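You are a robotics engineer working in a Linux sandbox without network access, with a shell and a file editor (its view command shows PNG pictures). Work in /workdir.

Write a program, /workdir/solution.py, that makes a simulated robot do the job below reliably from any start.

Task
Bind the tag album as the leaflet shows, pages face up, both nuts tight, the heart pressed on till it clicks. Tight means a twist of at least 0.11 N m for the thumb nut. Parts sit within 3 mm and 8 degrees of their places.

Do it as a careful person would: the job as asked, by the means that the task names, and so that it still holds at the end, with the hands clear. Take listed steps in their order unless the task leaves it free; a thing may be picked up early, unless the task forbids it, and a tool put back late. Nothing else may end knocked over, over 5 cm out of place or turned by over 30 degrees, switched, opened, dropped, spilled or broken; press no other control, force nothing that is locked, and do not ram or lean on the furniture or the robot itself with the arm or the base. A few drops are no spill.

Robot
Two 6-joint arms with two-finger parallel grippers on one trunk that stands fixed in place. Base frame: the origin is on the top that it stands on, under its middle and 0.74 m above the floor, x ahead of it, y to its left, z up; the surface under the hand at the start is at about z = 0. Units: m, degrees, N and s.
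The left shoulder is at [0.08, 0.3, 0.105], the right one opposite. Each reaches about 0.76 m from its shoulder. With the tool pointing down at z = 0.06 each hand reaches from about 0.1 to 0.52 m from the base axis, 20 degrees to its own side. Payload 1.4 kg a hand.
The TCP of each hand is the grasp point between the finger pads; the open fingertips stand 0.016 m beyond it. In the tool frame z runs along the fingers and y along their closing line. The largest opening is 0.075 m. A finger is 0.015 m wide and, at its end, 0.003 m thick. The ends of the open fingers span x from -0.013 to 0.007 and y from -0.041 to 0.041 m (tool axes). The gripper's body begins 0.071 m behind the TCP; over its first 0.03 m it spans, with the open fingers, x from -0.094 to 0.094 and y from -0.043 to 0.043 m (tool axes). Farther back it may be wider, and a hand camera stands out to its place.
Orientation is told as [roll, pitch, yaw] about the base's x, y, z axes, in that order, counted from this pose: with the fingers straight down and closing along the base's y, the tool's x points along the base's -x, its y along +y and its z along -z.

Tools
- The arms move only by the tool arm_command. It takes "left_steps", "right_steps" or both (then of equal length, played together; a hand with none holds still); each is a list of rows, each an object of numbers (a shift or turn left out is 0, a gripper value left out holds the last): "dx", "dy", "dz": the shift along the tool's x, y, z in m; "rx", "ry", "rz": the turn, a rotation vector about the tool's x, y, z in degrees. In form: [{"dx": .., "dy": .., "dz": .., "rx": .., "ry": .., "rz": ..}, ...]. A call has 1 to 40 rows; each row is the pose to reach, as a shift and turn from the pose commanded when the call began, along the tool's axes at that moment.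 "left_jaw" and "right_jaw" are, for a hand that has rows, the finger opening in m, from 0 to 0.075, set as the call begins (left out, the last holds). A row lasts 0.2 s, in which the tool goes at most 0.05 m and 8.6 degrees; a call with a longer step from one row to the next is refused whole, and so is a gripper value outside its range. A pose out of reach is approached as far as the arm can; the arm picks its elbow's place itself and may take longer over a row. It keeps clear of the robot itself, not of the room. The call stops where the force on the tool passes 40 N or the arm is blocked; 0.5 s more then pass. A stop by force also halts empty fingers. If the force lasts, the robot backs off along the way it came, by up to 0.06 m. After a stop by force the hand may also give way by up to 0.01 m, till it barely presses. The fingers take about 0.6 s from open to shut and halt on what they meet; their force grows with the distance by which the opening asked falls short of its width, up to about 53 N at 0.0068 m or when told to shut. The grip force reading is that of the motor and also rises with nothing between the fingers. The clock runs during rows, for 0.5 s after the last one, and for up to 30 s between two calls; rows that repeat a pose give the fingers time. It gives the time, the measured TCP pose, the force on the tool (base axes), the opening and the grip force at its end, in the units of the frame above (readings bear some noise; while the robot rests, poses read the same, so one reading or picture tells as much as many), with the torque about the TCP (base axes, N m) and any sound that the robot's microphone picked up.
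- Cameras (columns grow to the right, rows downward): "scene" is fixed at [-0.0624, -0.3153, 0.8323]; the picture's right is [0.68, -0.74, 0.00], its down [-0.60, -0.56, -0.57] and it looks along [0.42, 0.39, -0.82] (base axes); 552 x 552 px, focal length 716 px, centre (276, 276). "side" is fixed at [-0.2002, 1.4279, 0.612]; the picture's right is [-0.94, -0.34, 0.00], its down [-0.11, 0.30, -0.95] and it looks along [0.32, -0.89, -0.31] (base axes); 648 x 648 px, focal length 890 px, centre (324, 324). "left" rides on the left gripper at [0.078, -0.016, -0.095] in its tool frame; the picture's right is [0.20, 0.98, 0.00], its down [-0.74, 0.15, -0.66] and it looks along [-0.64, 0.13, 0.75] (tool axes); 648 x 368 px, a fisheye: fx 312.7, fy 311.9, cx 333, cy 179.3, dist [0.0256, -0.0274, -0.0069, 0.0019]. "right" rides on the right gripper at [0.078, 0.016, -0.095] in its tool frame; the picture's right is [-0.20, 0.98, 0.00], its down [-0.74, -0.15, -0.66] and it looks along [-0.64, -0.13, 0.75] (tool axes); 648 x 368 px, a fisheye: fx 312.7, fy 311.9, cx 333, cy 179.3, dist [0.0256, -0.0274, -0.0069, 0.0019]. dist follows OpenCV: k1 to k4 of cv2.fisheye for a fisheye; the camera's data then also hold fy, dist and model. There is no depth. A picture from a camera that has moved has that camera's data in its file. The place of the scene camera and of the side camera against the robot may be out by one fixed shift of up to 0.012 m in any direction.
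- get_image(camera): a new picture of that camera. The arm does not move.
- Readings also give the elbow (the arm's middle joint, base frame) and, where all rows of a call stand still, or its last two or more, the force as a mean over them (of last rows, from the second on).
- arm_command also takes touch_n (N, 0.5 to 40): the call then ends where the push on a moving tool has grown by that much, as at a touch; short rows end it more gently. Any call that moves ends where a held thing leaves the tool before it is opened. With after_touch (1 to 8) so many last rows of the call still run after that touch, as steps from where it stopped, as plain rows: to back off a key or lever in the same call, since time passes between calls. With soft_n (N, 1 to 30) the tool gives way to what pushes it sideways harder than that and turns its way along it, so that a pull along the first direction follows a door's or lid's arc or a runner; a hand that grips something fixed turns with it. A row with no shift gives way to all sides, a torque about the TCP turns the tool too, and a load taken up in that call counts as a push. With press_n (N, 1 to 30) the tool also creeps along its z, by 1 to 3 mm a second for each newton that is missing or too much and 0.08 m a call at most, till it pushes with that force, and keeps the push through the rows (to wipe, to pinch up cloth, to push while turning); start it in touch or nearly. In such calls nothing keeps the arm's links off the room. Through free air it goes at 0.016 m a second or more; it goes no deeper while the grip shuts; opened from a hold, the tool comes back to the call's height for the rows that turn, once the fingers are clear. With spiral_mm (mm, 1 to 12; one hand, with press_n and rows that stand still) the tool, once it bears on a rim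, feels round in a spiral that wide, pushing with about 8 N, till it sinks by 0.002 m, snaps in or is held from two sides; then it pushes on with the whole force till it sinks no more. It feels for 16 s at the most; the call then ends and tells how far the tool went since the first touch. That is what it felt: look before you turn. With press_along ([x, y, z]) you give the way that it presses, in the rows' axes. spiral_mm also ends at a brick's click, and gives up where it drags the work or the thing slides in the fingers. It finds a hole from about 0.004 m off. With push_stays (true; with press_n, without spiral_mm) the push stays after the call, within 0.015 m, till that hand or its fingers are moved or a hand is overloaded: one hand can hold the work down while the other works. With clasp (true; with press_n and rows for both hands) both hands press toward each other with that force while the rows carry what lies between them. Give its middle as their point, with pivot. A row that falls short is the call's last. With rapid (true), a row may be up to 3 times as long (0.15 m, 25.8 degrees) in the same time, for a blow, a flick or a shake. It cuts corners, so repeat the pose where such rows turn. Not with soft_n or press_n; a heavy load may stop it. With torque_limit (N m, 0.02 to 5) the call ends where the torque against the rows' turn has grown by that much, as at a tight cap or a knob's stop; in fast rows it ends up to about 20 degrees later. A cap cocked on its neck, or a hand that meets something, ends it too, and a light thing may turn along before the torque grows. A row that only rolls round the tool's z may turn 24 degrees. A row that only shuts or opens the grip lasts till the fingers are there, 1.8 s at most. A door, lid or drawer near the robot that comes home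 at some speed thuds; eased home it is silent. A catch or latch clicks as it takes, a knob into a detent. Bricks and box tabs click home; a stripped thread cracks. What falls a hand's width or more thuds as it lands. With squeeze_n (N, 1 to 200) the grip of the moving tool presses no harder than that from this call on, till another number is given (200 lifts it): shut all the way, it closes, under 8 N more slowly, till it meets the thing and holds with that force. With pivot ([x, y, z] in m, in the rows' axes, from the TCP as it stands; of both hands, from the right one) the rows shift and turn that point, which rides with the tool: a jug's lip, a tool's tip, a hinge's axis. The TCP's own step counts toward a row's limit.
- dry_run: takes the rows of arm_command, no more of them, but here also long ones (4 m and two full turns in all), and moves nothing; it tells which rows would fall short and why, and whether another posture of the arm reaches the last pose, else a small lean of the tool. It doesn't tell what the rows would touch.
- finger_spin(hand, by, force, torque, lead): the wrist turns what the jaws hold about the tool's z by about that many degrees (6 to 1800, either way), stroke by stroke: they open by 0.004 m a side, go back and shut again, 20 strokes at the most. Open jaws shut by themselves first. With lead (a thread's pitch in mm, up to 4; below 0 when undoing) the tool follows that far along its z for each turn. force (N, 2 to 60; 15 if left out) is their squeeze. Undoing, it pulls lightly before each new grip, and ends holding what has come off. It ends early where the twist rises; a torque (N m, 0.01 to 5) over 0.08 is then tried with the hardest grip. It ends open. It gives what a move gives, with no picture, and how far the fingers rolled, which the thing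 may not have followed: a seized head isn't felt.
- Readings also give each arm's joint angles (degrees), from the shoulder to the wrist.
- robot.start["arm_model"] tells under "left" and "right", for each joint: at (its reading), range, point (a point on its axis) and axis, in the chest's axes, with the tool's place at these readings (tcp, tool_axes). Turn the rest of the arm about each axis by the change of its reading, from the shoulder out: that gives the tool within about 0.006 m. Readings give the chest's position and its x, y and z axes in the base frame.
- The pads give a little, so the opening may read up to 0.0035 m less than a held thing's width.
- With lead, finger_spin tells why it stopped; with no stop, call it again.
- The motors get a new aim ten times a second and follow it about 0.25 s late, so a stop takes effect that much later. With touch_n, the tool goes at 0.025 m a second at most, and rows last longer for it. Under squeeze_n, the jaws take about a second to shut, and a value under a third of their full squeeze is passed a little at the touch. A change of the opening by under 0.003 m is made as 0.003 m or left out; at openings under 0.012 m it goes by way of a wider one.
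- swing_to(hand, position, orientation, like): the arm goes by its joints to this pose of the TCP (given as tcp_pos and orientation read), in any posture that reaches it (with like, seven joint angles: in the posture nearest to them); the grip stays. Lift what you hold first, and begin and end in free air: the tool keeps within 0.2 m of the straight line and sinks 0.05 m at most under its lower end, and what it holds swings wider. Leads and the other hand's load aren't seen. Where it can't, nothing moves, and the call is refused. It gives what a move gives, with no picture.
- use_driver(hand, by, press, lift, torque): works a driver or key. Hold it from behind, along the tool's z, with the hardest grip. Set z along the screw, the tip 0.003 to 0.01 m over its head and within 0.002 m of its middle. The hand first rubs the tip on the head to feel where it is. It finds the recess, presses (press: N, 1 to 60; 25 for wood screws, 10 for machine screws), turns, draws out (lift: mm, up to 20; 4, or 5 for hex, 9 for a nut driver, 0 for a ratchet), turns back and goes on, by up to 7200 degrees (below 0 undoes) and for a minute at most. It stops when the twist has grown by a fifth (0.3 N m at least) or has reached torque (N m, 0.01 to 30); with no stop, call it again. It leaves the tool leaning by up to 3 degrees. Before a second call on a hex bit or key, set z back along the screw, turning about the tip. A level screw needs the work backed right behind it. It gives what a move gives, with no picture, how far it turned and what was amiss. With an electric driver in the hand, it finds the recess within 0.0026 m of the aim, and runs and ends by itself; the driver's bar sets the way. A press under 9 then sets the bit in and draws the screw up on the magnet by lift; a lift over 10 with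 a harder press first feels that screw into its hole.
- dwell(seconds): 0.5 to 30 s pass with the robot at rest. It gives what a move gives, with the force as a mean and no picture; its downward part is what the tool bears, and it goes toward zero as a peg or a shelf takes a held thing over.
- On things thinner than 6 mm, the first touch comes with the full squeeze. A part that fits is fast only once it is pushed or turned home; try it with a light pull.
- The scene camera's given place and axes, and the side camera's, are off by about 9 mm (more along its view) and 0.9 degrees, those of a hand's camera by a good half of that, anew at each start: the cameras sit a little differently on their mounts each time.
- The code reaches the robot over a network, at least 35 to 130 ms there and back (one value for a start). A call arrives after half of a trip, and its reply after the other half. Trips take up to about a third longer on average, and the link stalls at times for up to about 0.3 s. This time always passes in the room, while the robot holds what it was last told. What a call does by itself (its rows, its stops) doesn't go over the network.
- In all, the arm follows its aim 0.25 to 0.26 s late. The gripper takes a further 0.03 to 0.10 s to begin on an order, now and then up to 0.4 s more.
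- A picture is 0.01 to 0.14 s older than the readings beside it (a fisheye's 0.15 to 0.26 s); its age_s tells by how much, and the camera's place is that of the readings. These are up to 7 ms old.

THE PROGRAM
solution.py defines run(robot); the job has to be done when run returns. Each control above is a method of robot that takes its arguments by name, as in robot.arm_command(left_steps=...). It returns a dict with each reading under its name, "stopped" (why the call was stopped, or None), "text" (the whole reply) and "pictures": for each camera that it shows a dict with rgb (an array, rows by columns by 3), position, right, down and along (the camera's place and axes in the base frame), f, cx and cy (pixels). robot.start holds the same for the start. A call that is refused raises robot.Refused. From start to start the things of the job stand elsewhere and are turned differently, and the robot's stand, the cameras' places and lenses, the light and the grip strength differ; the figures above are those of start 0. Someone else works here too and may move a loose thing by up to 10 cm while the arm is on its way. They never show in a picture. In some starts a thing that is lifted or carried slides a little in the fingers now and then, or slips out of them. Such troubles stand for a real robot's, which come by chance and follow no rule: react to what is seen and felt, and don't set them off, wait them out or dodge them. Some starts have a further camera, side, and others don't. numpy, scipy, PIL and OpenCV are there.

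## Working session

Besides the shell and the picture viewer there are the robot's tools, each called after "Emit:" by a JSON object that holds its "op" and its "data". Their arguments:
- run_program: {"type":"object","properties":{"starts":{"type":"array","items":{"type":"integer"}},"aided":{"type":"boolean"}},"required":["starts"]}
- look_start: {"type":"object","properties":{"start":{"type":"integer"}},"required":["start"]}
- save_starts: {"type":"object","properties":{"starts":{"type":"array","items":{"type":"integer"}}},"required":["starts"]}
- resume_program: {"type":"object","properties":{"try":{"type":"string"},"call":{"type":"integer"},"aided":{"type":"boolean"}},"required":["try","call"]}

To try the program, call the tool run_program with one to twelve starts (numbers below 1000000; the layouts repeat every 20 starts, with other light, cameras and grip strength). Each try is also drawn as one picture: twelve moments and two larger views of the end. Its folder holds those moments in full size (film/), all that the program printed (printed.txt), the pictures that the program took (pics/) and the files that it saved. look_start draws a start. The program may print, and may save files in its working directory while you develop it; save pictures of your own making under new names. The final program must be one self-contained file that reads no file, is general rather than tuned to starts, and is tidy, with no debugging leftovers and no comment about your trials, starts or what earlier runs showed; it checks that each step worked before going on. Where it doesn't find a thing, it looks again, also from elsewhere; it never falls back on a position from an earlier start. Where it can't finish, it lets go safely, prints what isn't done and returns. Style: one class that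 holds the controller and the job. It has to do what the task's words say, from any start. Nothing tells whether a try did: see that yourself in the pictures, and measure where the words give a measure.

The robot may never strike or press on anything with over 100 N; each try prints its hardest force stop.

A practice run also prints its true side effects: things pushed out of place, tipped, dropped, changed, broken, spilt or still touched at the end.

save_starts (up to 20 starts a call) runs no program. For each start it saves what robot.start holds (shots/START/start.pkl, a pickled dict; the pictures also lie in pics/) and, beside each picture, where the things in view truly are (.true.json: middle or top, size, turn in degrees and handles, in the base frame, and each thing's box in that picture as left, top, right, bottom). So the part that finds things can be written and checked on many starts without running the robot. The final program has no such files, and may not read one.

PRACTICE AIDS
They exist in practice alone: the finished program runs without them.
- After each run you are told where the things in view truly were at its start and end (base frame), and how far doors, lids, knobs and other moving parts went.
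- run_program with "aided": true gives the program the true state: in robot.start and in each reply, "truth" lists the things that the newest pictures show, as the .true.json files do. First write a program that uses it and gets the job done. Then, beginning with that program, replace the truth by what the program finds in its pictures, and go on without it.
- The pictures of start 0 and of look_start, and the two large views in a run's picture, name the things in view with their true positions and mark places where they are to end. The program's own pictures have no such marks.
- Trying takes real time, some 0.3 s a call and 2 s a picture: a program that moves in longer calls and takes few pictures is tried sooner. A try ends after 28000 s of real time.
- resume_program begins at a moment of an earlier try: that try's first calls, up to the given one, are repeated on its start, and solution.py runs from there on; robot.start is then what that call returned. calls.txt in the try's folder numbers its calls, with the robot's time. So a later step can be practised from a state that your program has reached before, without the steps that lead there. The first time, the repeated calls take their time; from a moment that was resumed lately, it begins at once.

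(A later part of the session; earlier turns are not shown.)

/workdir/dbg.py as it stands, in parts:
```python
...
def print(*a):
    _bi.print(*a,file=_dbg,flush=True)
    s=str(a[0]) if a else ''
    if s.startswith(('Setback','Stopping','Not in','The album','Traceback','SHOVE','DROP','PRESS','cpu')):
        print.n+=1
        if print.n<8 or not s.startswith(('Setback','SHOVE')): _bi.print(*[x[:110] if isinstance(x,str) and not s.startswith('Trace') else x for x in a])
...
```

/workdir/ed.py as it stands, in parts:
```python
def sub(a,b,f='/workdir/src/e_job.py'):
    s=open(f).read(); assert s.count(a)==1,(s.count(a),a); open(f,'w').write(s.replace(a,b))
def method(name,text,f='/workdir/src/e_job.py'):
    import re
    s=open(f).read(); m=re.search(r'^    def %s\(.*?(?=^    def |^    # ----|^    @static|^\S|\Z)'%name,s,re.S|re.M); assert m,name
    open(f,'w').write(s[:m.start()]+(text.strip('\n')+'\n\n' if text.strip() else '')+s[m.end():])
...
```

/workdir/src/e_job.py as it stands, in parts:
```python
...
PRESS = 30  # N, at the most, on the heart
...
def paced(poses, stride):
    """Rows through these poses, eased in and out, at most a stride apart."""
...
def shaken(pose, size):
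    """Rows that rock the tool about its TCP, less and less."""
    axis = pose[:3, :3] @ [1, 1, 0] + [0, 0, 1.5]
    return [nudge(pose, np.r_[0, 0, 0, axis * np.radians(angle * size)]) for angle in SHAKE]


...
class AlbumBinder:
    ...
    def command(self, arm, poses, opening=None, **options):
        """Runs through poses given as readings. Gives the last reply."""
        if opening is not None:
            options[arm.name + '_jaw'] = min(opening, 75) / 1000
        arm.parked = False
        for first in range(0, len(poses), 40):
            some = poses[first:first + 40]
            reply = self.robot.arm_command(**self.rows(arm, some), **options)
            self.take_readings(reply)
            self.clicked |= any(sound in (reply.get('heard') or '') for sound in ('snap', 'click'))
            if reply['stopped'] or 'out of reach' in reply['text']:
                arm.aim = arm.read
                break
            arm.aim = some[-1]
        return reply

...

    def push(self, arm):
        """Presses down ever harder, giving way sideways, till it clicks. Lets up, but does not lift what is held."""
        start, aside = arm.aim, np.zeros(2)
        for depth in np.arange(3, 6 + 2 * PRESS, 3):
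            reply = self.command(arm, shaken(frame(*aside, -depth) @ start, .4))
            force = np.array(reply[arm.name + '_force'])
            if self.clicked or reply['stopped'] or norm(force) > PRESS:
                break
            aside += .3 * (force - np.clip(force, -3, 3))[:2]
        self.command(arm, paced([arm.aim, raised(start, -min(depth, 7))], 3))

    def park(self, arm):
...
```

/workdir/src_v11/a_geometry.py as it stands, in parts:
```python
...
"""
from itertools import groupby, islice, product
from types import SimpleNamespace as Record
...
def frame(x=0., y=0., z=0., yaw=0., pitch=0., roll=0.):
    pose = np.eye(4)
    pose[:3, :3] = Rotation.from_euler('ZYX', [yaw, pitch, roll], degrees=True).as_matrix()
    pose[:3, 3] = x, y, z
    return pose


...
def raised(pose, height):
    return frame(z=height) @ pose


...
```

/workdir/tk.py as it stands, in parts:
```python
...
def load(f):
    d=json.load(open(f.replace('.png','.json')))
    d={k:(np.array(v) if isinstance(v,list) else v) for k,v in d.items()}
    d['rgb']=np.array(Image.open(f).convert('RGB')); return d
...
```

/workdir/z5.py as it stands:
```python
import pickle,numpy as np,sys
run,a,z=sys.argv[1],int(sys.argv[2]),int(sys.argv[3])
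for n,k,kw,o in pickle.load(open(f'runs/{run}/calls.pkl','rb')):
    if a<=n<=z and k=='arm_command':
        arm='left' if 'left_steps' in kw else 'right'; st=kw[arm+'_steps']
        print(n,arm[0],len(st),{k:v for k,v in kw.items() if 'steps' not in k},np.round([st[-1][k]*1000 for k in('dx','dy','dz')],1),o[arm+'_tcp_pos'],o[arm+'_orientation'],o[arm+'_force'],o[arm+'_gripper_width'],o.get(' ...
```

```bash
cd /workdir; cat runs/066_start115/debug.txt | cut -c1-200; python z5.py 066_start115 60 100 2>&1 | cut -c1-200 | head -50
```

```text
TAKE 3 heart right 43 [ 5.  0. 19.] [0. 0. 0.] (0,)
TAKE 19 heart right 43 [ 5.  0. 19.] [-0.  0. -0.] (0,)
   [27 arm_command] None | right joints allow a turn about the tool's z of: [50.0, -190.0] / heard: pop
   [28 arm_command] None | right joints allow a turn about the tool's z of: [50.0, -190.0] / heard: snap
TAKE 33 heart right 43 [ 1.9 -0.  19.8] [ -0. -13.  -0.] (0,)
   [41 arm_command] None | right joints allow a turn about the tool's z of: [90.0, -150.0] / heard: pop
   [42 arm_command] None | right joints allow a turn about the tool's z of: [90.0, -150.0] / heard: snap
TAKE 47 heart left 43 [ 1.9  0.  19.8] [  0. -13.  -0.] (0,)
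TAKE 67 heart left 43 [-1.1  0.  19.7] [ -0. -26.   0.] (0,)
   [79 arm_command] None | left joints allow a turn about the tool's z of: [170.0, -70.0] / heard: pop
   [80 arm_command] None | left joints allow a turn about the tool's z of: [170.0, -70.0] / heard: snap
TAKE 85 heart right 43 [ 5.  0. 19.] [0. 0. 0.] (0,)
   [93 arm_command] None | right joints allow a turn about the tool's z of: [80.0, -160.0] / heard: pop
TAKE 99 heart right 43 [-1.1 -0.  19.7] [  0. -26.  -0.] (0,)
cpu 16.504773816 t 1741.8
61 l 3 {'squeeze_n': 55, 'left_jaw': 0.0} [0. 0. 0.] [0.2823, -0.0572, 0.0715] [-0.8, -13.7, 5.4] [-1.4, 1.9, 0.6] 0.0262 None 
62 l 16 {} [ 0.8 -0.6  3.3] [0.2823, -0.0571, 0.0717] [-0.6, -11.3, -2.5] [-0.9, -0.7, 0.9] 0.0265 None 
63 l 4 {'left_jaw': 0.039} [ 0. -0. -0.] [0.2825, -0.0557, 0.0707] [0.0, -11.4, -4.8] [-0.6, 2.1, -0.3] 0.0394 None 
64 l 19 {} [ -7.4   2.1 -37.4] [0.2825, -0.0558, 0.1055] [-0.1, -11.5, -4.8] [1.1, -0.6, 0.1] 0.0394 None 
68 l 17 {'left_jaw': np.float64(0.043)} [ 4.2 -1.5 10.2] [0.2805, -0.0571, 0.093] [0.7, -24.3, 4.7] [0.7, -2.0, 0.5] 0.0435 None 
70 l 18 {} [11.  -0.2 21.9] [0.2796, -0.0567, 0.0699] [-0.3, -27.9, 1.4] [0.8, -0.2, -0.8] 0.0435 None 
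72 l 14 {} [-1.  -0.5  1. ] [0.2806, -0.0578, 0.0715] [-0.6, -26.5, 2.7] [-1.2, 0.3, -0.3] 0.0435 None 
74 l 14 {} [0.5 0.5 1. ] [0.2803, -0.0566, 0.0697] [-0.1, -25.7, 4.5] [0.7, 0.9, -0.7] 0.0435 None 
76 l 6 {'squeeze_n': 15, 'left_jaw': 0.0} [ 0. -0. -0.] [0.2806, -0.0571, 0.0701] [-0.2, -25.8, 4.5] [-0.9, 0.0, -0.1] 0.0269 None 
78 l 3 {'squeeze_n': 55, 'left_jaw': 0.0} [ 0. -0. -0.] [0.2806, -0.0571, 0.0701] [-0.2, -25.8, 4.5] [0.7, -0.3, -0.9] 0.0262 None 
79 l 16 {} [ 1.9 -0.9  2.7] [0.2814, -0.0575, 0.0697] [-0.1, -24.8, -9.4] [0.5, 0.1, 1.7] 0.0262 pop 
80 l 4 {'left_jaw': 0.039} [0. 0. 0.] [0.2809, -0.0582, 0.0691] [-0.3, -24.7, -9.5] [0.0, -0.2, 0.8] 0.0394 snap 
81 l 18 {} [-16.4  -0.3 -34.1] [0.2808, -0.0579, 0.103] [-0.1, -24.6, -9.6] [-0.4, 0.2, 0.0] 0.0394 None 
83 l 35 {} [ 47.2 440.6 -90.8] [0.2758, 0.3886, 0.1642] [-0.2, -12.0, 14.9] [0.2, 0.3, -0.2] 0.0394 None 
86 r 30 {'right_jaw': np.float64(0.043)} [ 90.6 324.3  56. ] [0.2849, -0.0575, 0.0924] [0.6, -1.7, -5.4] [0.2, -0.2, -0.7] 0.0432 None 
88 r 19 {} [ 1.6  0.7 25.9] [0.2842, -0.0554, 0.066] [-0.2, 0.2, -4.3] [0.0, 0.7, 0.1] 0.0432 None 
90 r 6 {'squeeze_n': 15, 'right_jaw': 0.0} [0. 0. 0.] [0.2839, -0.056, 0.066] [-0.4, 0.2, -4.1] [-0.6, -0.4, 0.0] 0.0272 None 
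92 r 3 {'squeeze_n': 55, 'right_jaw': 0.0} [0. 0. 0.] [0.285, -0.0569, 0.0658] [-0.3, 0.2, -4.3] [0.3, 0.3, -0.5] 0.0265 None 
93 r 17 {} [1.  1.3 4.1] [0.2842, -0.0553, 0.0657] [0.6, -1.1, 10.6] [-0.6, -1.2, 1.7] 0.0265 pop 
94 r 4 {'right_jaw': 0.039} [ 0. -0.  0.] [0.2841, -0.0552, 0.0653] [0.5, -0.9, 10.6] [0.1, 0.5, 0.4] 0.0384 None 
95 r 19 {} [ -1.3  -0.7 -38.4] [0.2837, -0.0553, 0.099] [0.4, -0.8, 10.7] [0.1, -0.1, -0.3] 0.0384 None 
100 r 20 {'right_jaw': np.float64(0.043)} [5.3 1.4 5.1] [0.2787, -0.0549, 0.0949] [0.5, -27.5, 3.7] [-0.5, -0.3, 0.1] 0.0425 None 
```

```bash
cd /workdir; cat > h13.py <<'E'
import pickle,glob,sys,collections
cnt=collections.Counter()
for d in sorted(glob.glob('runs/0[3-6]*')):
    try: C=pickle.load(open(d+'/calls.pkl','rb'))
    except Exception: continue
    H=[(n,o.get('heard')) for n,k,kw,o in C if o.get('heard')]
    for n,h in H: cnt[str(h)]+=1
    if any('pop' in str(h) for n,h in H) or sum('snap' in str(h) for n,h in H)>1: print(d,[(n,h) for n,h in H if 'pop' in str(h) or 'snap' in str(h)])
print(cnt)
E
python h13.py; grep -l "pop" runs/061*/* 2>/dev/null | head; head -c 600 runs/061_start95/calls.txt
```

```text
runs/063_start115 [(15, 'pop'), (17, 'snap'), (31, 'pop')]
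runs/064_start115 [(17, 'pop'), (19, 'snap'), (33, 'pop'), (39, 'snap')]
runs/065_start115 [(29, 'pop'), (30, 'snap'), (45, 'pop'), (46, 'snap')]
runs/066_start115 [(27, 'pop'), (28, 'snap'), (41, 'pop'), (42, 'snap'), (79, 'pop'), (80, 'snap'), (93, 'pop')]
Counter({'snap': 93, 'pop': 10})
1 6.3 s arm_command
2 6.3 s get_image
3 14.3 s arm_command
4 20.5 s arm_command
5 20.6 s get_image
6 28.5 s arm_command
7 33.5 s arm_command
8 33.5 s get_image
9 38.3 s arm_command
10 38.4 s get_image
11 46.9 s arm_command
12 47.0 s get_image
13 55.3 s arm_command
14 60.3 s arm_command
15 60.4 s get_image
16 65.7 s arm_command
17 65.8 s get_image
18 67.2 s dry_run
19 67.3 s dry_run
20 72.9 s arm_command
21 73.0 s get_image
22 77.6 s arm_command
23 77.7 s get_image
24 81.0 s arm_command
25 85.2 s arm_command
26 85.3 s get_image
27 92.9 s arm_command
28 92.9 s get_image
29 97.0 s arm_command
30 
```

```bash
cd /workdir; cp src_v11/e_job.py src/e_job.py; cat > e23.py <<'E'
from ed import *
method('push','''    def push(self, arm):
        """Presses down ever harder, giving way sideways, till it clicks. Lets up, but does not lift what is held."""
        start, aside = arm.aim, np.zeros(2)
        for depth in np.arange(3, 6 + 2 * PRESS, 3):
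            reply = self.command(arm, shaken(frame(*aside, -depth) @ start, .4))
            force = np.array(reply[arm.name + '_force'])
            if self.clicked or reply['stopped'] or norm(force) > PRESS:
                break
            aside += .3 * (force - np.clip(force, -3, 3))[:2]
        self.command(arm, paced([arm.aim, raised(start, -min(depth, 7))], 3))
''')
sub("""            self.clicked |= any(sound in (reply.get('heard') or '') for sound in ('snap', 'click'))
""","""            for sound in re.findall('click|snap|pop', reply.get('heard') or ''):
                self.clicked = sound != 'pop'  # the heart pops when it comes out again
""")
sub("from itertools import","import re\nfrom itertools import",'/workdir/src/a_geometry.py')
E
python e23.py; awk 'length>120' src/*.py; diff -r src src_v11; grep -nw "re" src/*.py dbg.py | head; ./mk.sh ex10.py; rm -rf src_v12; cp -r src src_v12
```

```text
diff -r src/a_geometry.py src_v11/a_geometry.py
8d7
< import re
diff -r src/e_job.py src_v11/e_job.py
309,310c309
<             for sound in re.findall('click|snap|pop', reply.get('heard') or ''):
<                 self.clicked = sound != 'pop'  # the heart pops when it comes out again
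---
>             self.clicked |= any(sound in (reply.get('heard') or '') for sound in ('snap', 'click'))
366,367c365,366
<         """Presses down ever harder, giving way sideways, till it clicks. Lets up, but does not lift what is held."""
<         start, aside = arm.aim, np.zeros(2)
---
>         """Presses straight down, ever harder, till it clicks. Lets up, but not so far as to lift what is held."""
>         start = arm.aim
369,371c368,369
<             reply = self.command(arm, shaken(frame(*aside, -depth) @ start, .4))
<             force = np.array(reply[arm.name + '_force'])
<             if self.clicked or reply['stopped'] or norm(force) > PRESS:
---
>             reply = self.command(arm, shaken(raised(start, -depth), .4))
>             if self.clicked or reply['stopped'] or norm(reply[arm.name + '_force']) > PRESS:
373d370
<             aside += .3 * (force - np.clip(force, -3, 3))[:2]
src/a_geometry.py:8:import re
src/e_job.py:309:            for sound in re.findall('click|snap|pop', reply.get('heard') or ''):
1970 solution.py
```

Emit:
{"op": "run_program", "data": {"starts": [124,144,105,106,107,108,109,110,111,112,113,114]}}

```text
start 124: the program ran to its end; ended at 1419 s after 658 calls; force stops 0; side effects: none; picture: runs/067_start124/film.png
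truly, at the start (base frame, m): spine strip middle [0.207, 0.005, 0.021], turned 0.0 degrees; album page middle [0.277, 0.32, 0.022], turned -90.0 degrees; spine strip middle [0.207, -0.041, 0.021], turned 0.0 degrees; album page middle [0.177, 0.32, 0.022], turned -90.0 degrees; spine strip middle [0.207, -0.087, 0.021], turned 0.0 degrees; album page middle [0.372, 0.32, 0.022], turned -90.0 degrees; spine strip middle [0.207, -0.133, 0.021], turned 0.0 degrees; album front cover middle [0.367, -0.075, 0.023], turned -90.0 degrees; thumb nut middle [0.336, 0.147, 0.017], turned 89.0 degrees; thumb nut middle [0.311, 0.101, 0.017], turned 81.0 degrees; heart brad middle [0.409, 0.044, 0.018], turned 2.0 degrees; folded teal t-shirt middle [0.232, -0.284, 0.03], turned -89.0 degrees; folded teal t-shirt middle [0.238, -0.279, 0.01], turned -91.0 degrees; album leaflet middle [0.549, 0.112, 0.133], turned -89.0 degrees; album kit board middle [0.272, 0.12, 0.01], turned -90.0 degrees; album back cover middle [0.237, 0.12, 0.029], turned -90.0 degrees
truly, at the end (base frame, m): spine strip middle [0.257, 0.12, 0.015], turned -90.0 degrees; album page middle [0.238, 0.12, 0.021], turned -90.0 degrees; spine strip middle [0.256, 0.12, 0.022], turned -90.0 degrees; album page middle [0.238, 0.12, 0.028], turned -90.0 degrees; spine strip middle [0.256, 0.119, 0.029], turned -90.0 degrees; album page middle [0.238, 0.12, 0.035], turned -90.0 degrees; spine strip middle [0.256, 0.12, 0.036], turned 90.0 degrees; album front cover middle [0.238, 0.12, 0.043], turned -90.0 degrees; thumb nut middle [0.257, 0.08, 0.047], turned 84.0 degrees; thumb nut middle [0.257, 0.16, 0.047], turned 121.0 degrees; heart brad middle [0.23, 0.089, 0.049], turned -91.0 degrees; folded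 teal t-shirt middle [0.232, -0.284, 0.03], turned -89.0 degrees; folded teal t-shirt middle [0.238, -0.279, 0.01], turned -91.0 degrees; yellow t-shirt middle [0.264, 0.533, 0.037], its own corners (two of the hem, then the upper outer ends) [[0.278, 0.484, 0.005], [0.218, 0.502, 0.006], [0.177, 0.531, 0.005], [0.277, 0.568, 0.006]], the middle of its top edge [0.218, 0.515, 0.051], 18% lying open; t-shirt basket middle [0.252, 0.53, 0.033], turned 0.0 degrees; album back cover middle [0.238, 0.12, 0.029], turned -90.0 degrees
Setback: the thumb nut is not where it was seen [482].
The album is bound.
cpu 96.585543403 t 1418.7

start 144: the program ran to its end; ended at 1385 s after 638 calls; force stops 0; side effects: none; picture: runs/067_start144/film.png
truly, at the start (base frame, m): spine strip middle [0.207, 0.005, 0.021], turned 0.0 degrees; album page middle [0.277, 0.32, 0.022], turned -90.0 degrees; spine strip middle [0.207, -0.041, 0.021], turned 0.0 degrees; album page middle [0.177, 0.32, 0.022], turned -90.0 degrees; spine strip middle [0.207, -0.087, 0.021], turned 0.0 degrees; album page middle [0.372, 0.32, 0.022], turned -90.0 degrees; spine strip middle [0.207, -0.133, 0.021], turned 0.0 degrees; album front cover middle [0.367, -0.075, 0.023], turned -90.0 degrees; thumb nut middle [0.336, 0.147, 0.017], turned 89.0 degrees; thumb nut middle [0.311, 0.101, 0.017], turned 81.0 degrees; heart brad middle [0.409, 0.044, 0.018], turned 2.0 degrees; folded teal t-shirt middle [0.232, -0.284, 0.03], turned -89.0 degrees; folded teal t-shirt middle [0.238, -0.279, 0.01], turned -91.0 degrees; album leaflet middle [0.549, 0.112, 0.133], turned -89.0 degrees; album kit board middle [0.272, 0.12, 0.01], turned -90.0 degrees; album back cover middle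 [0.237, 0.12, 0.029], turned -90.0 degrees
truly, at the end (base frame, m): album page middle [0.237, 0.12, 0.021], turned -90.0 degrees; spine strip middle [0.256, 0.12, 0.022], turned -90.0 degrees; album page middle [0.237, 0.12, 0.028], turned -90.0 degrees; spine strip middle [0.256, 0.121, 0.029], turned -90.0 degrees; album page middle [0.237, 0.12, 0.035], turned -90.0 degrees; spine strip middle [0.256, 0.12, 0.036], turned 90.0 degrees; album front cover middle [0.238, 0.121, 0.043], turned -90.0 degrees; thumb nut middle [0.256, 0.16, 0.047], turned 83.0 degrees; thumb nut middle [0.256, 0.08, 0.047], turned 113.0 degrees; heart brad middle [0.23, 0.09, 0.049], turned -91.0 degrees; folded teal t-shirt middle [0.232, -0.284, 0.03], turned -89.0 degrees; folded teal t-shirt middle [0.238, -0.279, 0.01], turned -91.0 degrees; yellow t-shirt middle [0.264, 0.533, 0.037], its own corners (two of the hem, then the upper outer ends) [[0.278, 0.484, 0.005], [0.218, 0.502, 0.006], [0.177, 0.531, 0.005], [0.277, 0.568, 0.006]], the middle of its top edge [0.218, 0.515, 0.051], 18% lying open; t-shirt basket middle [0.252, 0.53, 0.033], turned 0.0 degrees; album back cover middle [0.237, 0.12, 0.029], turned -90.0 degrees; album kit board middle [0.272, 0.12, 0.01], turned -90.0 degrees
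Setback: the left arm was stopped: stopped in row 11 (left hand): the held thing left the tool; the commanded 
Setback: the left arm was stopped: stopped in row 31 (left hand): the held thing left the tool; the commanded 
The album is bound.
cpu 81.157189536 t 1385.0

start 105: the program ran to its end; ended at 1548 s after 767 calls; force stops 0; side effects: none; picture: runs/067_start105/film.png
truly, at the start (base frame, m): spine strip middle [0.207, 0.005, 0.021], turned 0.0 degrees; album page middle [0.277, 0.32, 0.022], turned -90.0 degrees; spine strip middle [0.207, -0.041, 0.021], turned 0.0 degrees; album page middle [0.177, 0.32, 0.022], turned -90.0 degrees; spine strip middle [0.207, -0.087, 0.021], turned 0.0 degrees; album page middle [0.372, 0.32, 0.022], turned -90.0 degrees; spine strip middle [0.207, -0.133, 0.021], turned 0.0 degrees; album front cover middle [0.367, -0.075, 0.023], turned -90.0 degrees; thumb nut middle [0.389, 0.024, 0.017], turned 120.0 degrees; thumb nut middle [0.405, 0.214, 0.017], turned 19.0 degrees; heart brad middle [0.299, -0.012, 0.018], turned 43.0 degrees; folded teal t-shirt middle [0.232, -0.284, 0.03], turned -89.0 degrees; folded teal t-shirt middle [0.238, -0.279, 0.01], turned -91.0 degrees; album leaflet middle [0.542, 0.12, 0.133], turned -90.0 degrees; album kit board middle [0.272, 0.12, 0.01], turned -90.0 degrees; album back cover middle [0.237, 0.12, 0.029], turned -90.0 degrees
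truly, at the end (base frame, m): spine strip middle [0.256, 0.12, 0.015], turned 89.0 degrees; album page middle [0.237, 0.121, 0.021], turned -91.0 degrees; spine strip middle [0.256, 0.12, 0.022], turned 89.0 degrees; album page middle [0.237, 0.12, 0.028], turned -90.0 degrees; spine strip middle [0.256, 0.12, 0.029], turned 89.0 degrees; album page middle [0.237, 0.12, 0.035], turned -91.0 degrees; spine strip middle [0.256, 0.12, 0.036], turned 89.0 degrees; album front cover middle [0.237, 0.121, 0.043], turned -91.0 degrees; thumb nut middle [0.256, 0.08, 0.047], turned 141.0 degrees; thumb nut middle [0.256, 0.16, 0.047], turned 24.0 degrees; heart brad middle [0.228, 0.09, 0.049], turned -89.0 degrees; folded teal t-shirt middle [0.232, -0.284, 0.03], turned -89.0 degrees; folded teal t-shirt middle [0.238, -0.279, 0.01], turned -91.0 degrees; yellow t-shirt middle [0.264, 0.533, 0.037], its own corners (two of the hem, then the upper outer ends) [[0.278, 0.484, 0.005], [0.218, 0.502, 0.006], [0.177, 0.531, 0.005], [0.277, 0.568, 0.006]], the middle of its top edge [0.218, 0.515, 0.051], 18% lying open; t-shirt basket middle [0.252, 0.53, 0.033], turned 0.0 degrees; album back cover middle [0.237, 0.12, 0.029], turned -91.0 degrees
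Setback: the left arm was stopped: stopped in row 16 (left hand): the held thing left the tool; the commanded 
The album is bound.
cpu 99.188643773 t 1547.6

start 106: the program ran to its end; ended at 1460 s after 599 calls; force stops 0; side effects: none; picture: runs/067_start106/film.png
truly, at the start (base frame, m): spine strip middle [0.307, -0.145, 0.021], turned 0.0 degrees; album page middle [0.377, 0.17, 0.022], turned -90.0 degrees; spine strip middle [0.307, -0.191, 0.021], turned 0.0 degrees; album page middle [0.277, 0.17, 0.022], turned -90.0 degrees; spine strip middle [0.307, -0.237, 0.021], turned 0.0 degrees; album page middle [0.472, 0.17, 0.022], turned -90.0 degrees; spine strip middle [0.307, -0.283, 0.021], turned 0.0 degrees; album front cover middle [0.467, -0.225, 0.023], turned -90.0 degrees; thumb nut middle [0.367, 0.062, 0.017], turned 151.0 degrees; thumb nut middle [0.502, -0.091, 0.017], turned 30.0 degrees; heart brad middle [0.493, -0.045, 0.018], turned 126.0 degrees; yellow t-shirt middle [0.364, 0.383, 0.037], its own corners (two of the hem, then the upper outer ends) [[0.378, 0.334, 0.005], [0.318, 0.352, 0.006], [0.277, 0.381, 0.005], [0.377, 0.418, 0.006]], the middle of its top edge [0.318, 0.365, 0.051], 18% lying open; t-shirt basket middle [0.352, 0.38, 0.033], turned 0.0 degrees; folded teal t-shirt middle [0.332, -0.434, 0.03], turned -89.0 degrees; folded teal t-shirt middle [0.338, -0.429, 0.01], turned -91.0 degrees; album kit board middle [0.372, -0.03, 0.01], turned -90.0 degrees
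truly, at the end (base frame, m): spine strip middle [0.356, -0.03, 0.015], turned 90.0 degrees; album page middle [0.337, -0.03, 0.021], turned -90.0 degrees; spine strip middle [0.356, -0.03, 0.022], turned 90.0 degrees; album page middle [0.337, -0.029, 0.028], turned -90.0 degrees; spine strip middle [0.356, -0.029, 0.029], turned 90.0 degrees; album page middle [0.337, -0.03, 0.035], turned -90.0 degrees; spine strip middle [0.356, -0.03, 0.036], turned 90.0 degrees; album front cover middle [0.337, -0.029, 0.043], turned -91.0 degrees; thumb nut middle [0.356, 0.01, 0.047], turned 137.0 degrees; thumb nut middle [0.356, -0.07, 0.047], turned 88.0 degrees; heart brad middle [0.328, -0.06, 0.049], turned -89.0 degrees; folded teal t-shirt middle [0.332, -0.434, 0.03], turned -89.0 degrees; yellow t-shirt middle [0.364, 0.383, 0.037], its own corners (two of the hem, then the upper outer ends) [[0.378, 0.334, 0.005], [0.318, 0.352, 0.006], [0.277, 0.381, 0.005], [0.377, 0.418, 0.006]], the middle of its top edge [0.318, 0.365, 0.051], 18% lying open; t-shirt basket middle [0.352, 0.38, 0.033], turned 0.0 degrees; folded teal t-shirt middle [0.338, -0.429, 0.01], turned -91.0 degrees; red tape gun middle [0.161, 0.67, 0.029], turned 0.0 degrees
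The album is bound.
cpu 73.09956118 t 1460.1

start 107: the program ran to its end; ended at 1552 s after 635 calls; force stops 0; side effects: none; picture: runs/067_start107/film.png
truly, at the start (base frame, m): spine strip middle [0.307, -0.095, 0.021], turned 0.0 degrees; album page middle [0.377, 0.22, 0.022], turned -90.0 degrees; spine strip middle [0.307, -0.141, 0.021], turned 0.0 degrees; album page middle [0.277, 0.22, 0.022], turned -90.0 degrees; spine strip middle [0.307, -0.187, 0.021], turned 0.0 degrees; album page middle [0.472, 0.22, 0.022], turned -90.0 degrees; spine strip middle [0.307, -0.233, 0.021], turned 0.0 degrees; album front cover middle [0.467, -0.175, 0.023], turned -90.0 degrees; thumb nut middle [0.506, 0.001, 0.017], turned -163.0 degrees; thumb nut middle [0.5, 0.092, 0.017], turned -81.0 degrees; heart brad middle [0.407, -0.073, 0.018], turned 151.0 degrees; folded teal t-shirt middle [0.332, -0.384, 0.03], turned -89.0 degrees; folded teal t-shirt middle [0.338, -0.379, 0.01], turned -91.0 degrees; yellow t-shirt middle [0.364, 0.433, 0.037], its own corners (two of the hem, then the upper outer ends) [[0.378, 0.384, 0.005], [0.318, 0.402, 0.006], [0.277, 0.431, 0.005], [0.377, 0.468, 0.006]], the middle of its top edge [0.318, 0.415, 0.051], 18% lying open; t-shirt basket middle [0.352, 0.43, 0.033], turned 0.0 degrees; album kit board middle [0.372, 0.02, 0.01], turned -90.0 degrees
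truly, at the end (base frame, m): spine strip middle [0.356, 0.02, 0.015], turned -90.0 degrees; album page middle [0.337, 0.021, 0.021], turned -90.0 degrees; spine strip middle [0.356, 0.02, 0.022], turned 90.0 degrees; album page middle [0.338, 0.021, 0.028], turned -90.0 degrees; spine strip middle [0.356, 0.02, 0.029], turned 90.0 degrees; album page middle [0.337, 0.02, 0.035], turned -90.0 degrees; spine strip middle [0.356, 0.02, 0.036], turned 90.0 degrees; album front cover middle [0.337, 0.02, 0.043], turned -90.0 degrees; thumb nut middle [0.356, 0.06, 0.047], turned -148.0 degrees; thumb nut middle [0.356, -0.02, 0.047], turned -64.0 degrees; heart brad middle [0.329, -0.011, 0.049], turned -90.0 degrees; folded teal t-shirt middle [0.332, -0.384, 0.03], turned -89.0 degrees; yellow t-shirt middle [0.364, 0.433, 0.037], its own corners (two of the hem, then the upper outer ends) [[0.378, 0.384, 0.005], [0.318, 0.402, 0.006], [0.277, 0.431, 0.005], [0.377, 0.468, 0.006]], the middle of its top edge [0.318, 0.415, 0.051], 18% lying open; folded teal t-shirt middle [0.338, -0.379, 0.01], turned -91.0 degrees; t-shirt basket middle [0.352, 0.43, 0.033], turned 0.0 degrees; album back cover middle [0.337, 0.02, 0.029], turned -90.0 degrees
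The album is bound.
cpu 81.4940995 t 1551.8

start 108: the program ran to its end; ended at 1603 s after 665 calls; force stops 0; side effects: none; picture: runs/067_start108/film.png
truly, at the start (base frame, m): spine strip middle [0.257, -0.095, 0.021], turned 0.0 degrees; album page middle [0.327, 0.22, 0.022], turned -90.0 degrees; spine strip middle [0.257, -0.141, 0.021], turned 0.0 degrees; album page middle [0.227, 0.22, 0.022], turned -90.0 degrees; spine strip middle [0.257, -0.187, 0.021], turned 0.0 degrees; album page middle [0.422, 0.22, 0.022], turned -90.0 degrees; spine strip middle [0.257, -0.233, 0.021], turned 0.0 degrees; album front cover middle [0.417, -0.175, 0.023], turned -90.0 degrees; thumb nut middle [0.397, -0.006, 0.017], turned -129.0 degrees; thumb nut middle [0.433, -0.08, 0.017], turned -164.0 degrees; heart brad middle [0.454, -0.033, 0.018], turned -125.0 degrees; folded teal t-shirt middle [0.282, -0.384, 0.03], turned -89.0 degrees; yellow t-shirt middle [0.314, 0.433, 0.037], its own corners (two of the hem, then the upper outer ends) [[0.328, 0.384, 0.005], [0.268, 0.402, 0.006], [0.227, 0.431, 0.005], [0.327, 0.468, 0.006]], the middle of its top edge [0.268, 0.415, 0.051], 18% lying open; folded teal t-shirt middle [0.288, -0.379, 0.01], turned -91.0 degrees; t-shirt basket middle [0.302, 0.43, 0.033], turned 0.0 degrees; album kit board middle [0.322, 0.02, 0.01], turned -90.0 degrees
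truly, at the end (base frame, m): spine strip middle [0.306, 0.021, 0.015], turned 90.0 degrees; album page middle [0.287, 0.021, 0.021], turned -90.0 degrees; spine strip middle [0.306, 0.021, 0.022], turned 90.0 degrees; album page middle [0.286, 0.021, 0.028], turned -90.0 degrees; spine strip middle [0.306, 0.021, 0.029], turned 90.0 degrees; album page middle [0.287, 0.021, 0.035], turned -90.0 degrees; spine strip middle [0.306, 0.021, 0.036], turned 90.0 degrees; album front cover middle [0.287, 0.021, 0.043], turned -90.0 degrees; thumb nut middle [0.306, -0.02, 0.047], turned -112.0 degrees; thumb nut middle [0.306, 0.06, 0.047], turned -145.0 degrees; heart brad middle [0.278, -0.01, 0.049], turned -90.0 degrees; folded teal t-shirt middle [0.282, -0.384, 0.03], turned -89.0 degrees; yellow t-shirt middle [0.314, 0.433, 0.037], its own corners (two of the hem, then the upper outer ends) [[0.328, 0.384, 0.005], [0.268, 0.402, 0.006], [0.227, 0.431, 0.005], [0.327, 0.468, 0.006]], the middle of its top edge [0.268, 0.415, 0.051], 18% lying open; t-shirt basket middle [0.302, 0.43, 0.033], turned 0.0 degrees; folded teal t-shirt middle [0.288, -0.379, 0.01], turned -91.0 degrees; red tape gun middle [0.111, 0.72, 0.029], turned 0.0 degrees
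Setback: the thumb nut is not where it was seen [271].
The album is bound.
cpu 105.197199314 t 1602.5

start 109: the program ran to its end; ended at 1477 s after 705 calls; force stops 0; side effects: none; picture: runs/067_start109/film.png
truly, at the start (base frame, m): spine strip middle [0.207, 0.005, 0.021], turned 0.0 degrees; album page middle [0.277, 0.32, 0.022], turned -90.0 degrees; spine strip middle [0.207, -0.041, 0.021], turned 0.0 degrees; album page middle [0.177, 0.32, 0.022], turned -90.0 degrees; spine strip middle [0.207, -0.087, 0.021], turned 0.0 degrees; album page middle [0.372, 0.32, 0.022], turned -90.0 degrees; spine strip middle [0.207, -0.133, 0.021], turned 0.0 degrees; album front cover middle [0.367, -0.075, 0.023], turned -90.0 degrees; thumb nut middle [0.403, 0.134, 0.017], turned -44.0 degrees; thumb nut middle [0.296, -0.005, 0.017], turned 125.0 degrees; heart brad middle [0.292, 0.057, 0.018], turned 112.0 degrees; folded teal t-shirt middle [0.232, -0.284, 0.03], turned -89.0 degrees; folded teal t-shirt middle [0.238, -0.279, 0.01], turned -91.0 degrees; album leaflet middle [0.539, 0.113, 0.133], turned -90.0 degrees; album kit board middle [0.272, 0.12, 0.01], turned -90.0 degrees; album back cover middle [0.237, 0.12, 0.029], turned -90.0 degrees
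truly, at the end (base frame, m): spine strip middle [0.256, 0.12, 0.015], turned -91.0 degrees; album page middle [0.237, 0.119, 0.021], turned -91.0 degrees; spine strip middle [0.256, 0.12, 0.022], turned -91.0 degrees; album page middle [0.237, 0.119, 0.028], turned -90.0 degrees; spine strip middle [0.256, 0.12, 0.029], turned 89.0 degrees; album page middle [0.237, 0.119, 0.035], turned -90.0 degrees; spine strip middle [0.256, 0.12, 0.036], turned 89.0 degrees; album front cover middle [0.237, 0.12, 0.043], turned -91.0 degrees; thumb nut middle [0.256, 0.16, 0.047], turned -35.0 degrees; thumb nut middle [0.256, 0.08, 0.047], turned 157.0 degrees; heart brad middle [0.229, 0.089, 0.049], turned -90.0 degrees; folded teal t-shirt middle [0.232, -0.284, 0.03], turned -89.0 degrees; folded teal t-shirt middle [0.238, -0.279, 0.01], turned -91.0 degrees; yellow t-shirt middle [0.264, 0.533, 0.037], its own corners (two of the hem, then the upper outer ends) [[0.278, 0.484, 0.005], [0.218, 0.502, 0.006], [0.177, 0.531, 0.005], [0.277, 0.568, 0.006]], the middle of its top edge [0.218, 0.515, 0.051], 18% lying open; t-shirt basket middle [0.252, 0.53, 0.033], turned 0.0 degrees; album back cover middle [0.237, 0.12, 0.029], turned -90.0 degrees
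Setback: the left arm was stopped: stopped in row 21 (left hand): the held thing left the tool; the commanded 
SHOVE 314 spine strip
Setback: the spine strip is out of reach [328].
The album is bound.
cpu 104.145849078 t 1477.1

start 110: the program ran to its end; ended at 1405 s after 586 calls; force stops 0; side effects: none; picture: runs/067_start110/film.png
truly, at the start (base frame, m): spine strip middle [0.257, -0.095, 0.021], turned 0.0 degrees; album page middle [0.327, 0.22, 0.022], turned -90.0 degrees; spine strip middle [0.257, -0.141, 0.021], turned 0.0 degrees; album page middle [0.227, 0.22, 0.022], turned -90.0 degrees; spine strip middle [0.257, -0.187, 0.021], turned 0.0 degrees; album page middle [0.422, 0.22, 0.022], turned -90.0 degrees; spine strip middle [0.257, -0.233, 0.021], turned 0.0 degrees; album front cover middle [0.417, -0.175, 0.023], turned -90.0 degrees; thumb nut middle [0.463, 0.06, 0.017], turned -21.0 degrees; thumb nut middle [0.383, -0.026, 0.017], turned 140.0 degrees; heart brad middle [0.403, 0.083, 0.018], turned 135.0 degrees; folded teal t-shirt middle [0.282, -0.384, 0.03], turned -89.0 degrees; yellow t-shirt middle [0.314, 0.433, 0.037], its own corners (two of the hem, then the upper outer ends) [[0.328, 0.384, 0.005], [0.268, 0.402, 0.006], [0.227, 0.431, 0.005], [0.327, 0.468, 0.006]], the middle of its top edge [0.268, 0.415, 0.051], 18% lying open; folded teal t-shirt middle [0.288, -0.379, 0.01], turned -91.0 degrees; t-shirt basket middle [0.302, 0.43, 0.033], turned 0.0 degrees; album kit board middle [0.322, 0.02, 0.01], turned -90.0 degrees
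truly, at the end (base frame, m): spine strip middle [0.306, 0.02, 0.015], turned 90.0 degrees; album page middle [0.287, 0.02, 0.021], turned -90.0 degrees; spine strip middle [0.305, 0.02, 0.022], turned 90.0 degrees; album page middle [0.286, 0.02, 0.028], turned -90.0 degrees; spine strip middle [0.306, 0.02, 0.029], turned 90.0 degrees; album page middle [0.286, 0.02, 0.035], turned -90.0 degrees; album front cover middle [0.286, 0.02, 0.043], turned -90.0 degrees; thumb nut middle [0.306, 0.059, 0.047], turned -49.0 degrees; thumb nut middle [0.306, -0.021, 0.047], turned 149.0 degrees; heart brad middle [0.278, -0.011, 0.049], turned -90.0 degrees; folded teal t-shirt middle [0.282, -0.384, 0.03], turned -89.0 degrees; yellow t-shirt middle [0.314, 0.433, 0.037], its own corners (two of the hem, then the upper outer ends) [[0.328, 0.384, 0.005], [0.268, 0.402, 0.006], [0.227, 0.431, 0.005], [0.327, 0.468, 0.006]], the middle of its top edge [0.268, 0.415, 0.051], 18% lying open; folded teal t-shirt middle [0.288, -0.379, 0.01], turned -91.0 degrees; t-shirt basket middle [0.302, 0.43, 0.033], turned 0.0 degrees; red tape gun middle [0.111, 0.72, 0.029], turned 0.0 degrees; album back cover middle [0.287, 0.019, 0.029], turned -90.0 degrees
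The album is bound.
cpu 70.611572646 t 1405.0

start 111: the program ran to its end; ended at 1424 s after 585 calls; force stops 0; side effects: none; picture: runs/067_start111/film.png
truly, at the start (base frame, m): spine strip middle [0.307, 0.005, 0.021], turned 0.0 degrees; album page middle [0.377, 0.32, 0.022], turned -90.0 degrees; spine strip middle [0.307, -0.041, 0.021], turned 0.0 degrees; album page middle [0.277, 0.32, 0.022], turned -90.0 degrees; spine strip middle [0.307, -0.087, 0.021], turned 0.0 degrees; album page middle [0.472, 0.32, 0.022], turned -90.0 degrees; spine strip middle [0.307, -0.133, 0.021], turned 0.0 degrees; album front cover middle [0.467, -0.075, 0.023], turned -90.0 degrees; thumb nut middle [0.418, 0.219, 0.017], turned -30.0 degrees; thumb nut middle [0.506, 0.045, 0.017], turned -68.0 degrees; heart brad middle [0.406, -0.055, 0.018], turned -150.0 degrees; folded teal t-shirt middle [0.332, -0.284, 0.03], turned -89.0 degrees; folded teal t-shirt middle [0.338, -0.279, 0.01], turned -91.0 degrees; album kit board middle [0.372, 0.12, 0.01], turned -90.0 degrees; album back cover middle [0.337, 0.12, 0.029], turned -90.0 degrees; yellow t-shirt middle [0.364, 0.533, 0.037], its own corners (two of the hem, then the upper outer ends) [[0.378, 0.484, 0.005], [0.318, 0.502, 0.006], [0.277, 0.531, 0.005], [0.377, 0.568, 0.006]], the middle of its top edge [0.318, 0.515, 0.051], 18% lying open
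truly, at the end (base frame, m): spine strip middle [0.356, 0.12, 0.015], turned -90.0 degrees; album page middle [0.337, 0.12, 0.021], turned -90.0 degrees; spine strip middle [0.356, 0.12, 0.022], turned -91.0 degrees; album page middle [0.338, 0.119, 0.028], turned -90.0 degrees; spine strip middle [0.356, 0.119, 0.029], turned -90.0 degrees; album page middle [0.337, 0.119, 0.035], turned -90.0 degrees; spine strip middle [0.357, 0.12, 0.036], turned -90.0 degrees; album front cover middle [0.337, 0.12, 0.043], turned -90.0 degrees; thumb nut middle [0.357, 0.16, 0.047], turned -8.0 degrees; thumb nut middle [0.356, 0.08, 0.047], turned -150.0 degrees; heart brad middle [0.329, 0.089, 0.049], turned -89.0 degrees; folded teal t-shirt middle [0.332, -0.284, 0.03], turned -89.0 degrees; folded teal t-shirt middle [0.338, -0.279, 0.01], turned -91.0 degrees; yellow t-shirt middle [0.364, 0.533, 0.037], its own corners (two of the hem, then the upper outer ends) [[0.378, 0.484, 0.005], [0.318, 0.502, 0.006], [0.277, 0.531, 0.005], [0.377, 0.568, 0.006]], the middle of its top edge [0.318, 0.515, 0.051], 18% lying open; t-shirt basket middle [0.352, 0.53, 0.033], turned 0.0 degrees; album back cover middle [0.337, 0.12, 0.029], turned -90.0 degrees
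The album is bound.
cpu 74.779553661 t 1423.7

start 112: the program ran to its end; ended at 1349 s after 571 calls; force stops 0; side effects: none; picture: runs/067_start112/film.png
truly, at the start (base frame, m): spine strip middle [0.207, 0.005, 0.021], turned 0.0 degrees; album page middle [0.277, 0.32, 0.022], turned -90.0 degrees; spine strip middle [0.207, -0.041, 0.021], turned 0.0 degrees; album page middle [0.177, 0.32, 0.022], turned -90.0 degrees; spine strip middle [0.207, -0.087, 0.021], turned 0.0 degrees; album page middle [0.372, 0.32, 0.022], turned -90.0 degrees; spine strip middle [0.207, -0.133, 0.021], turned 0.0 degrees; album front cover middle [0.367, -0.075, 0.023], turned -90.0 degrees; thumb nut middle [0.354, 0.07, 0.017], turned -90.0 degrees; thumb nut middle [0.307, -0.028, 0.017], turned -145.0 degrees; heart brad middle [0.284, 0.221, 0.018], turned -177.0 degrees; folded teal t-shirt middle [0.232, -0.284, 0.03], turned -89.0 degrees; folded teal t-shirt middle [0.238, -0.279, 0.01], turned -91.0 degrees; album leaflet middle [0.536, 0.104, 0.133], turned -90.0 degrees; album kit board middle [0.272, 0.12, 0.01], turned -90.0 degrees; album back cover middle [0.237, 0.12, 0.029], turned -90.0 degrees
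truly, at the end (base frame, m): spine strip middle [0.257, 0.12, 0.015], turned -90.0 degrees; album page middle [0.237, 0.12, 0.021], turned -91.0 degrees; spine strip middle [0.257, 0.119, 0.022], turned -90.0 degrees; album page middle [0.238, 0.119, 0.028], turned -90.0 degrees; spine strip middle [0.256, 0.119, 0.029], turned -90.0 degrees; album page middle [0.238, 0.119, 0.035], turned -90.0 degrees; spine strip middle [0.257, 0.119, 0.036], turned 90.0 degrees; album front cover middle [0.237, 0.119, 0.043], turned -90.0 degrees; thumb nut middle [0.256, 0.16, 0.047], turned -86.0 degrees; thumb nut middle [0.256, 0.08, 0.047], turned -125.0 degrees; heart brad middle [0.229, 0.088, 0.049], turned -92.0 degrees; folded teal t-shirt middle [0.232, -0.284, 0.03], turned -89.0 degrees; folded teal t-shirt middle [0.238, -0.279, 0.01], turned -91.0 degrees; yellow t-shirt middle [0.264, 0.533, 0.037], its own corners (two of the hem, then the upper outer ends) [[0.278, 0.484, 0.005], [0.218, 0.502, 0.006], [0.177, 0.531, 0.005], [0.277, 0.568, 0.006]], the middle of its top edge [0.218, 0.515, 0.051], 18% lying open; t-shirt basket middle [0.252, 0.53, 0.033], turned 0.0 degrees; album back cover middle [0.237, 0.12, 0.029], turned -90.0 degrees
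The album is bound.
cpu 69.484841622 t 1349.1

start 113: the program ran to its end; ended at 1506 s after 629 calls; force stops 0; side effects: none; picture: runs/067_start113/film.png
truly, at the start (base frame, m): spine strip middle [0.257, -0.045, 0.021], turned 0.0 degrees; album page middle [0.327, 0.27, 0.022], turned -90.0 degrees; spine strip middle [0.257, -0.091, 0.021], turned 0.0 degrees; album page middle [0.227, 0.27, 0.022], turned -90.0 degrees; spine strip middle [0.257, -0.137, 0.021], turned 0.0 degrees; album page middle [0.422, 0.27, 0.022], turned -90.0 degrees; spine strip middle [0.257, -0.183, 0.021], turned 0.0 degrees; album front cover middle [0.417, -0.125, 0.023], turned -90.0 degrees; thumb nut middle [0.345, -0.084, 0.017], turned -150.0 degrees; thumb nut middle [0.423, 0.1, 0.017], turned 111.0 degrees; heart brad middle [0.383, 0.087, 0.018], turned -80.0 degrees; folded teal t-shirt middle [0.282, -0.334, 0.03], turned -89.0 degrees; folded teal t-shirt middle [0.288, -0.329, 0.01], turned -91.0 degrees; yellow t-shirt middle [0.314, 0.483, 0.037], its own corners (two of the hem, then the upper outer ends) [[0.328, 0.434, 0.005], [0.268, 0.452, 0.006], [0.227, 0.481, 0.005], [0.327, 0.518, 0.006]], the middle of its top edge [0.268, 0.465, 0.051], 18% lying open; t-shirt basket middle [0.302, 0.48, 0.033], turned 0.0 degrees; album kit board middle [0.322, 0.07, 0.01], turned -90.0 degrees
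truly, at the end (base frame, m): spine strip middle [0.306, 0.07, 0.015], turned -90.0 degrees; album page middle [0.288, 0.069, 0.021], turned -90.0 degrees; spine strip middle [0.306, 0.07, 0.022], turned -90.0 degrees; album page middle [0.288, 0.07, 0.028], turned -90.0 degrees; spine strip middle [0.307, 0.07, 0.029], turned 90.0 degrees; album page middle [0.287, 0.069, 0.035], turned -90.0 degrees; spine strip middle [0.306, 0.07, 0.036], turned 90.0 degrees; album front cover middle [0.287, 0.069, 0.043], turned -90.0 degrees; thumb nut middle [0.306, 0.03, 0.047], turned 112.0 degrees; thumb nut middle [0.306, 0.11, 0.047], turned 127.0 degrees; heart brad middle [0.279, 0.038, 0.049], turned -90.0 degrees; folded teal t-shirt middle [0.282, -0.334, 0.03], turned -89.0 degrees; yellow t-shirt middle [0.314, 0.483, 0.037], its own corners (two of the hem, then the upper outer ends) [[0.328, 0.434, 0.005], [0.268, 0.452, 0.006], [0.227, 0.481, 0.005], [0.327, 0.518, 0.006]], the middle of its top edge [0.268, 0.465, 0.051], 18% lying open; folded teal t-shirt middle [0.288, -0.329, 0.01], turned -91.0 degrees; t-shirt basket middle [0.302, 0.48, 0.033], turned 0.0 degrees; album back cover middle [0.287, 0.07, 0.029], turned -90.0 degrees
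Setback: the left arm was stopped: stopped in row 12 (left hand): the held thing left the tool; the commanded 
Setback: the thumb nut is not where it was seen [442].
The album is bound.
cpu 108.144595238 t 1506.0

start 114: the program ran to its end; ended at 1533 s after 641 calls; force stops 0; side effects: none; picture: runs/067_start114/film.png
truly, at the start (base frame, m): spine strip middle [0.307, 0.005, 0.021], turned 0.0 degrees; album page middle [0.377, 0.32, 0.022], turned -90.0 degrees; spine strip middle [0.307, -0.041, 0.021], turned 0.0 degrees; album page middle [0.277, 0.32, 0.022], turned -90.0 degrees; spine strip middle [0.307, -0.087, 0.021], turned 0.0 degrees; album page middle [0.472, 0.32, 0.022], turned -90.0 degrees; spine strip middle [0.307, -0.133, 0.021], turned 0.0 degrees; album front cover middle [0.467, -0.075, 0.023], turned -90.0 degrees; thumb nut middle [0.39, 0.096, 0.017], turned 5.0 degrees; thumb nut middle [0.511, 0.111, 0.017], turned 96.0 degrees; heart brad middle [0.449, 0.064, 0.018], turned 70.0 degrees; folded teal t-shirt middle [0.332, -0.284, 0.03], turned -89.0 degrees; folded teal t-shirt middle [0.338, -0.279, 0.01], turned -91.0 degrees; album kit board middle [0.372, 0.12, 0.01], turned -90.0 degrees; album back cover middle [0.337, 0.12, 0.029], turned -90.0 degrees; yellow t-shirt middle [0.364, 0.533, 0.037], its own corners (two of the hem, then the upper outer ends) [[0.378, 0.484, 0.005], [0.318, 0.502, 0.006], [0.277, 0.531, 0.005], [0.377, 0.568, 0.006]], the middle of its top edge [0.318, 0.515, 0.051], 18% lying open
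truly, at the end (base frame, m): spine strip middle [0.356, 0.12, 0.015], turned -91.0 degrees; album page middle [0.337, 0.12, 0.021], turned -90.0 degrees; spine strip middle [0.356, 0.12, 0.022], turned -91.0 degrees; album page middle [0.338, 0.12, 0.028], turned -90.0 degrees; spine strip middle [0.356, 0.121, 0.029], turned -90.0 degrees; album page middle [0.337, 0.12, 0.035], turned -90.0 degrees; spine strip middle [0.356, 0.12, 0.036], turned -90.0 degrees; album front cover middle [0.337, 0.12, 0.043], turned -90.0 degrees; thumb nut middle [0.356, 0.16, 0.047], turned -70.0 degrees; thumb nut middle [0.356, 0.08, 0.047], turned -101.0 degrees; heart brad middle [0.329, 0.089, 0.049], turned -90.0 degrees; folded teal t-shirt middle [0.332, -0.284, 0.03], turned -89.0 degrees; folded teal t-shirt middle [0.338, -0.279, 0.01], turned -91.0 degrees; yellow t-shirt middle [0.364, 0.533, 0.037], its own corners (two of the hem, then the upper outer ends) [[0.378, 0.484, 0.005], [0.318, 0.502, 0.006], [0.277, 0.531, 0.005], [0.377, 0.568, 0.006]], the middle of its top edge [0.318, 0.515, 0.051], 18% lying open; t-shirt basket middle [0.352, 0.53, 0.033], turned 0.0 degrees; album back cover middle [0.337, 0.12, 0.029], turned -90.0 degrees
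Setback: the fingers have not closed on the spine strip [239].
The album is bound.
cpu 81.937231533 t 1532.8
```

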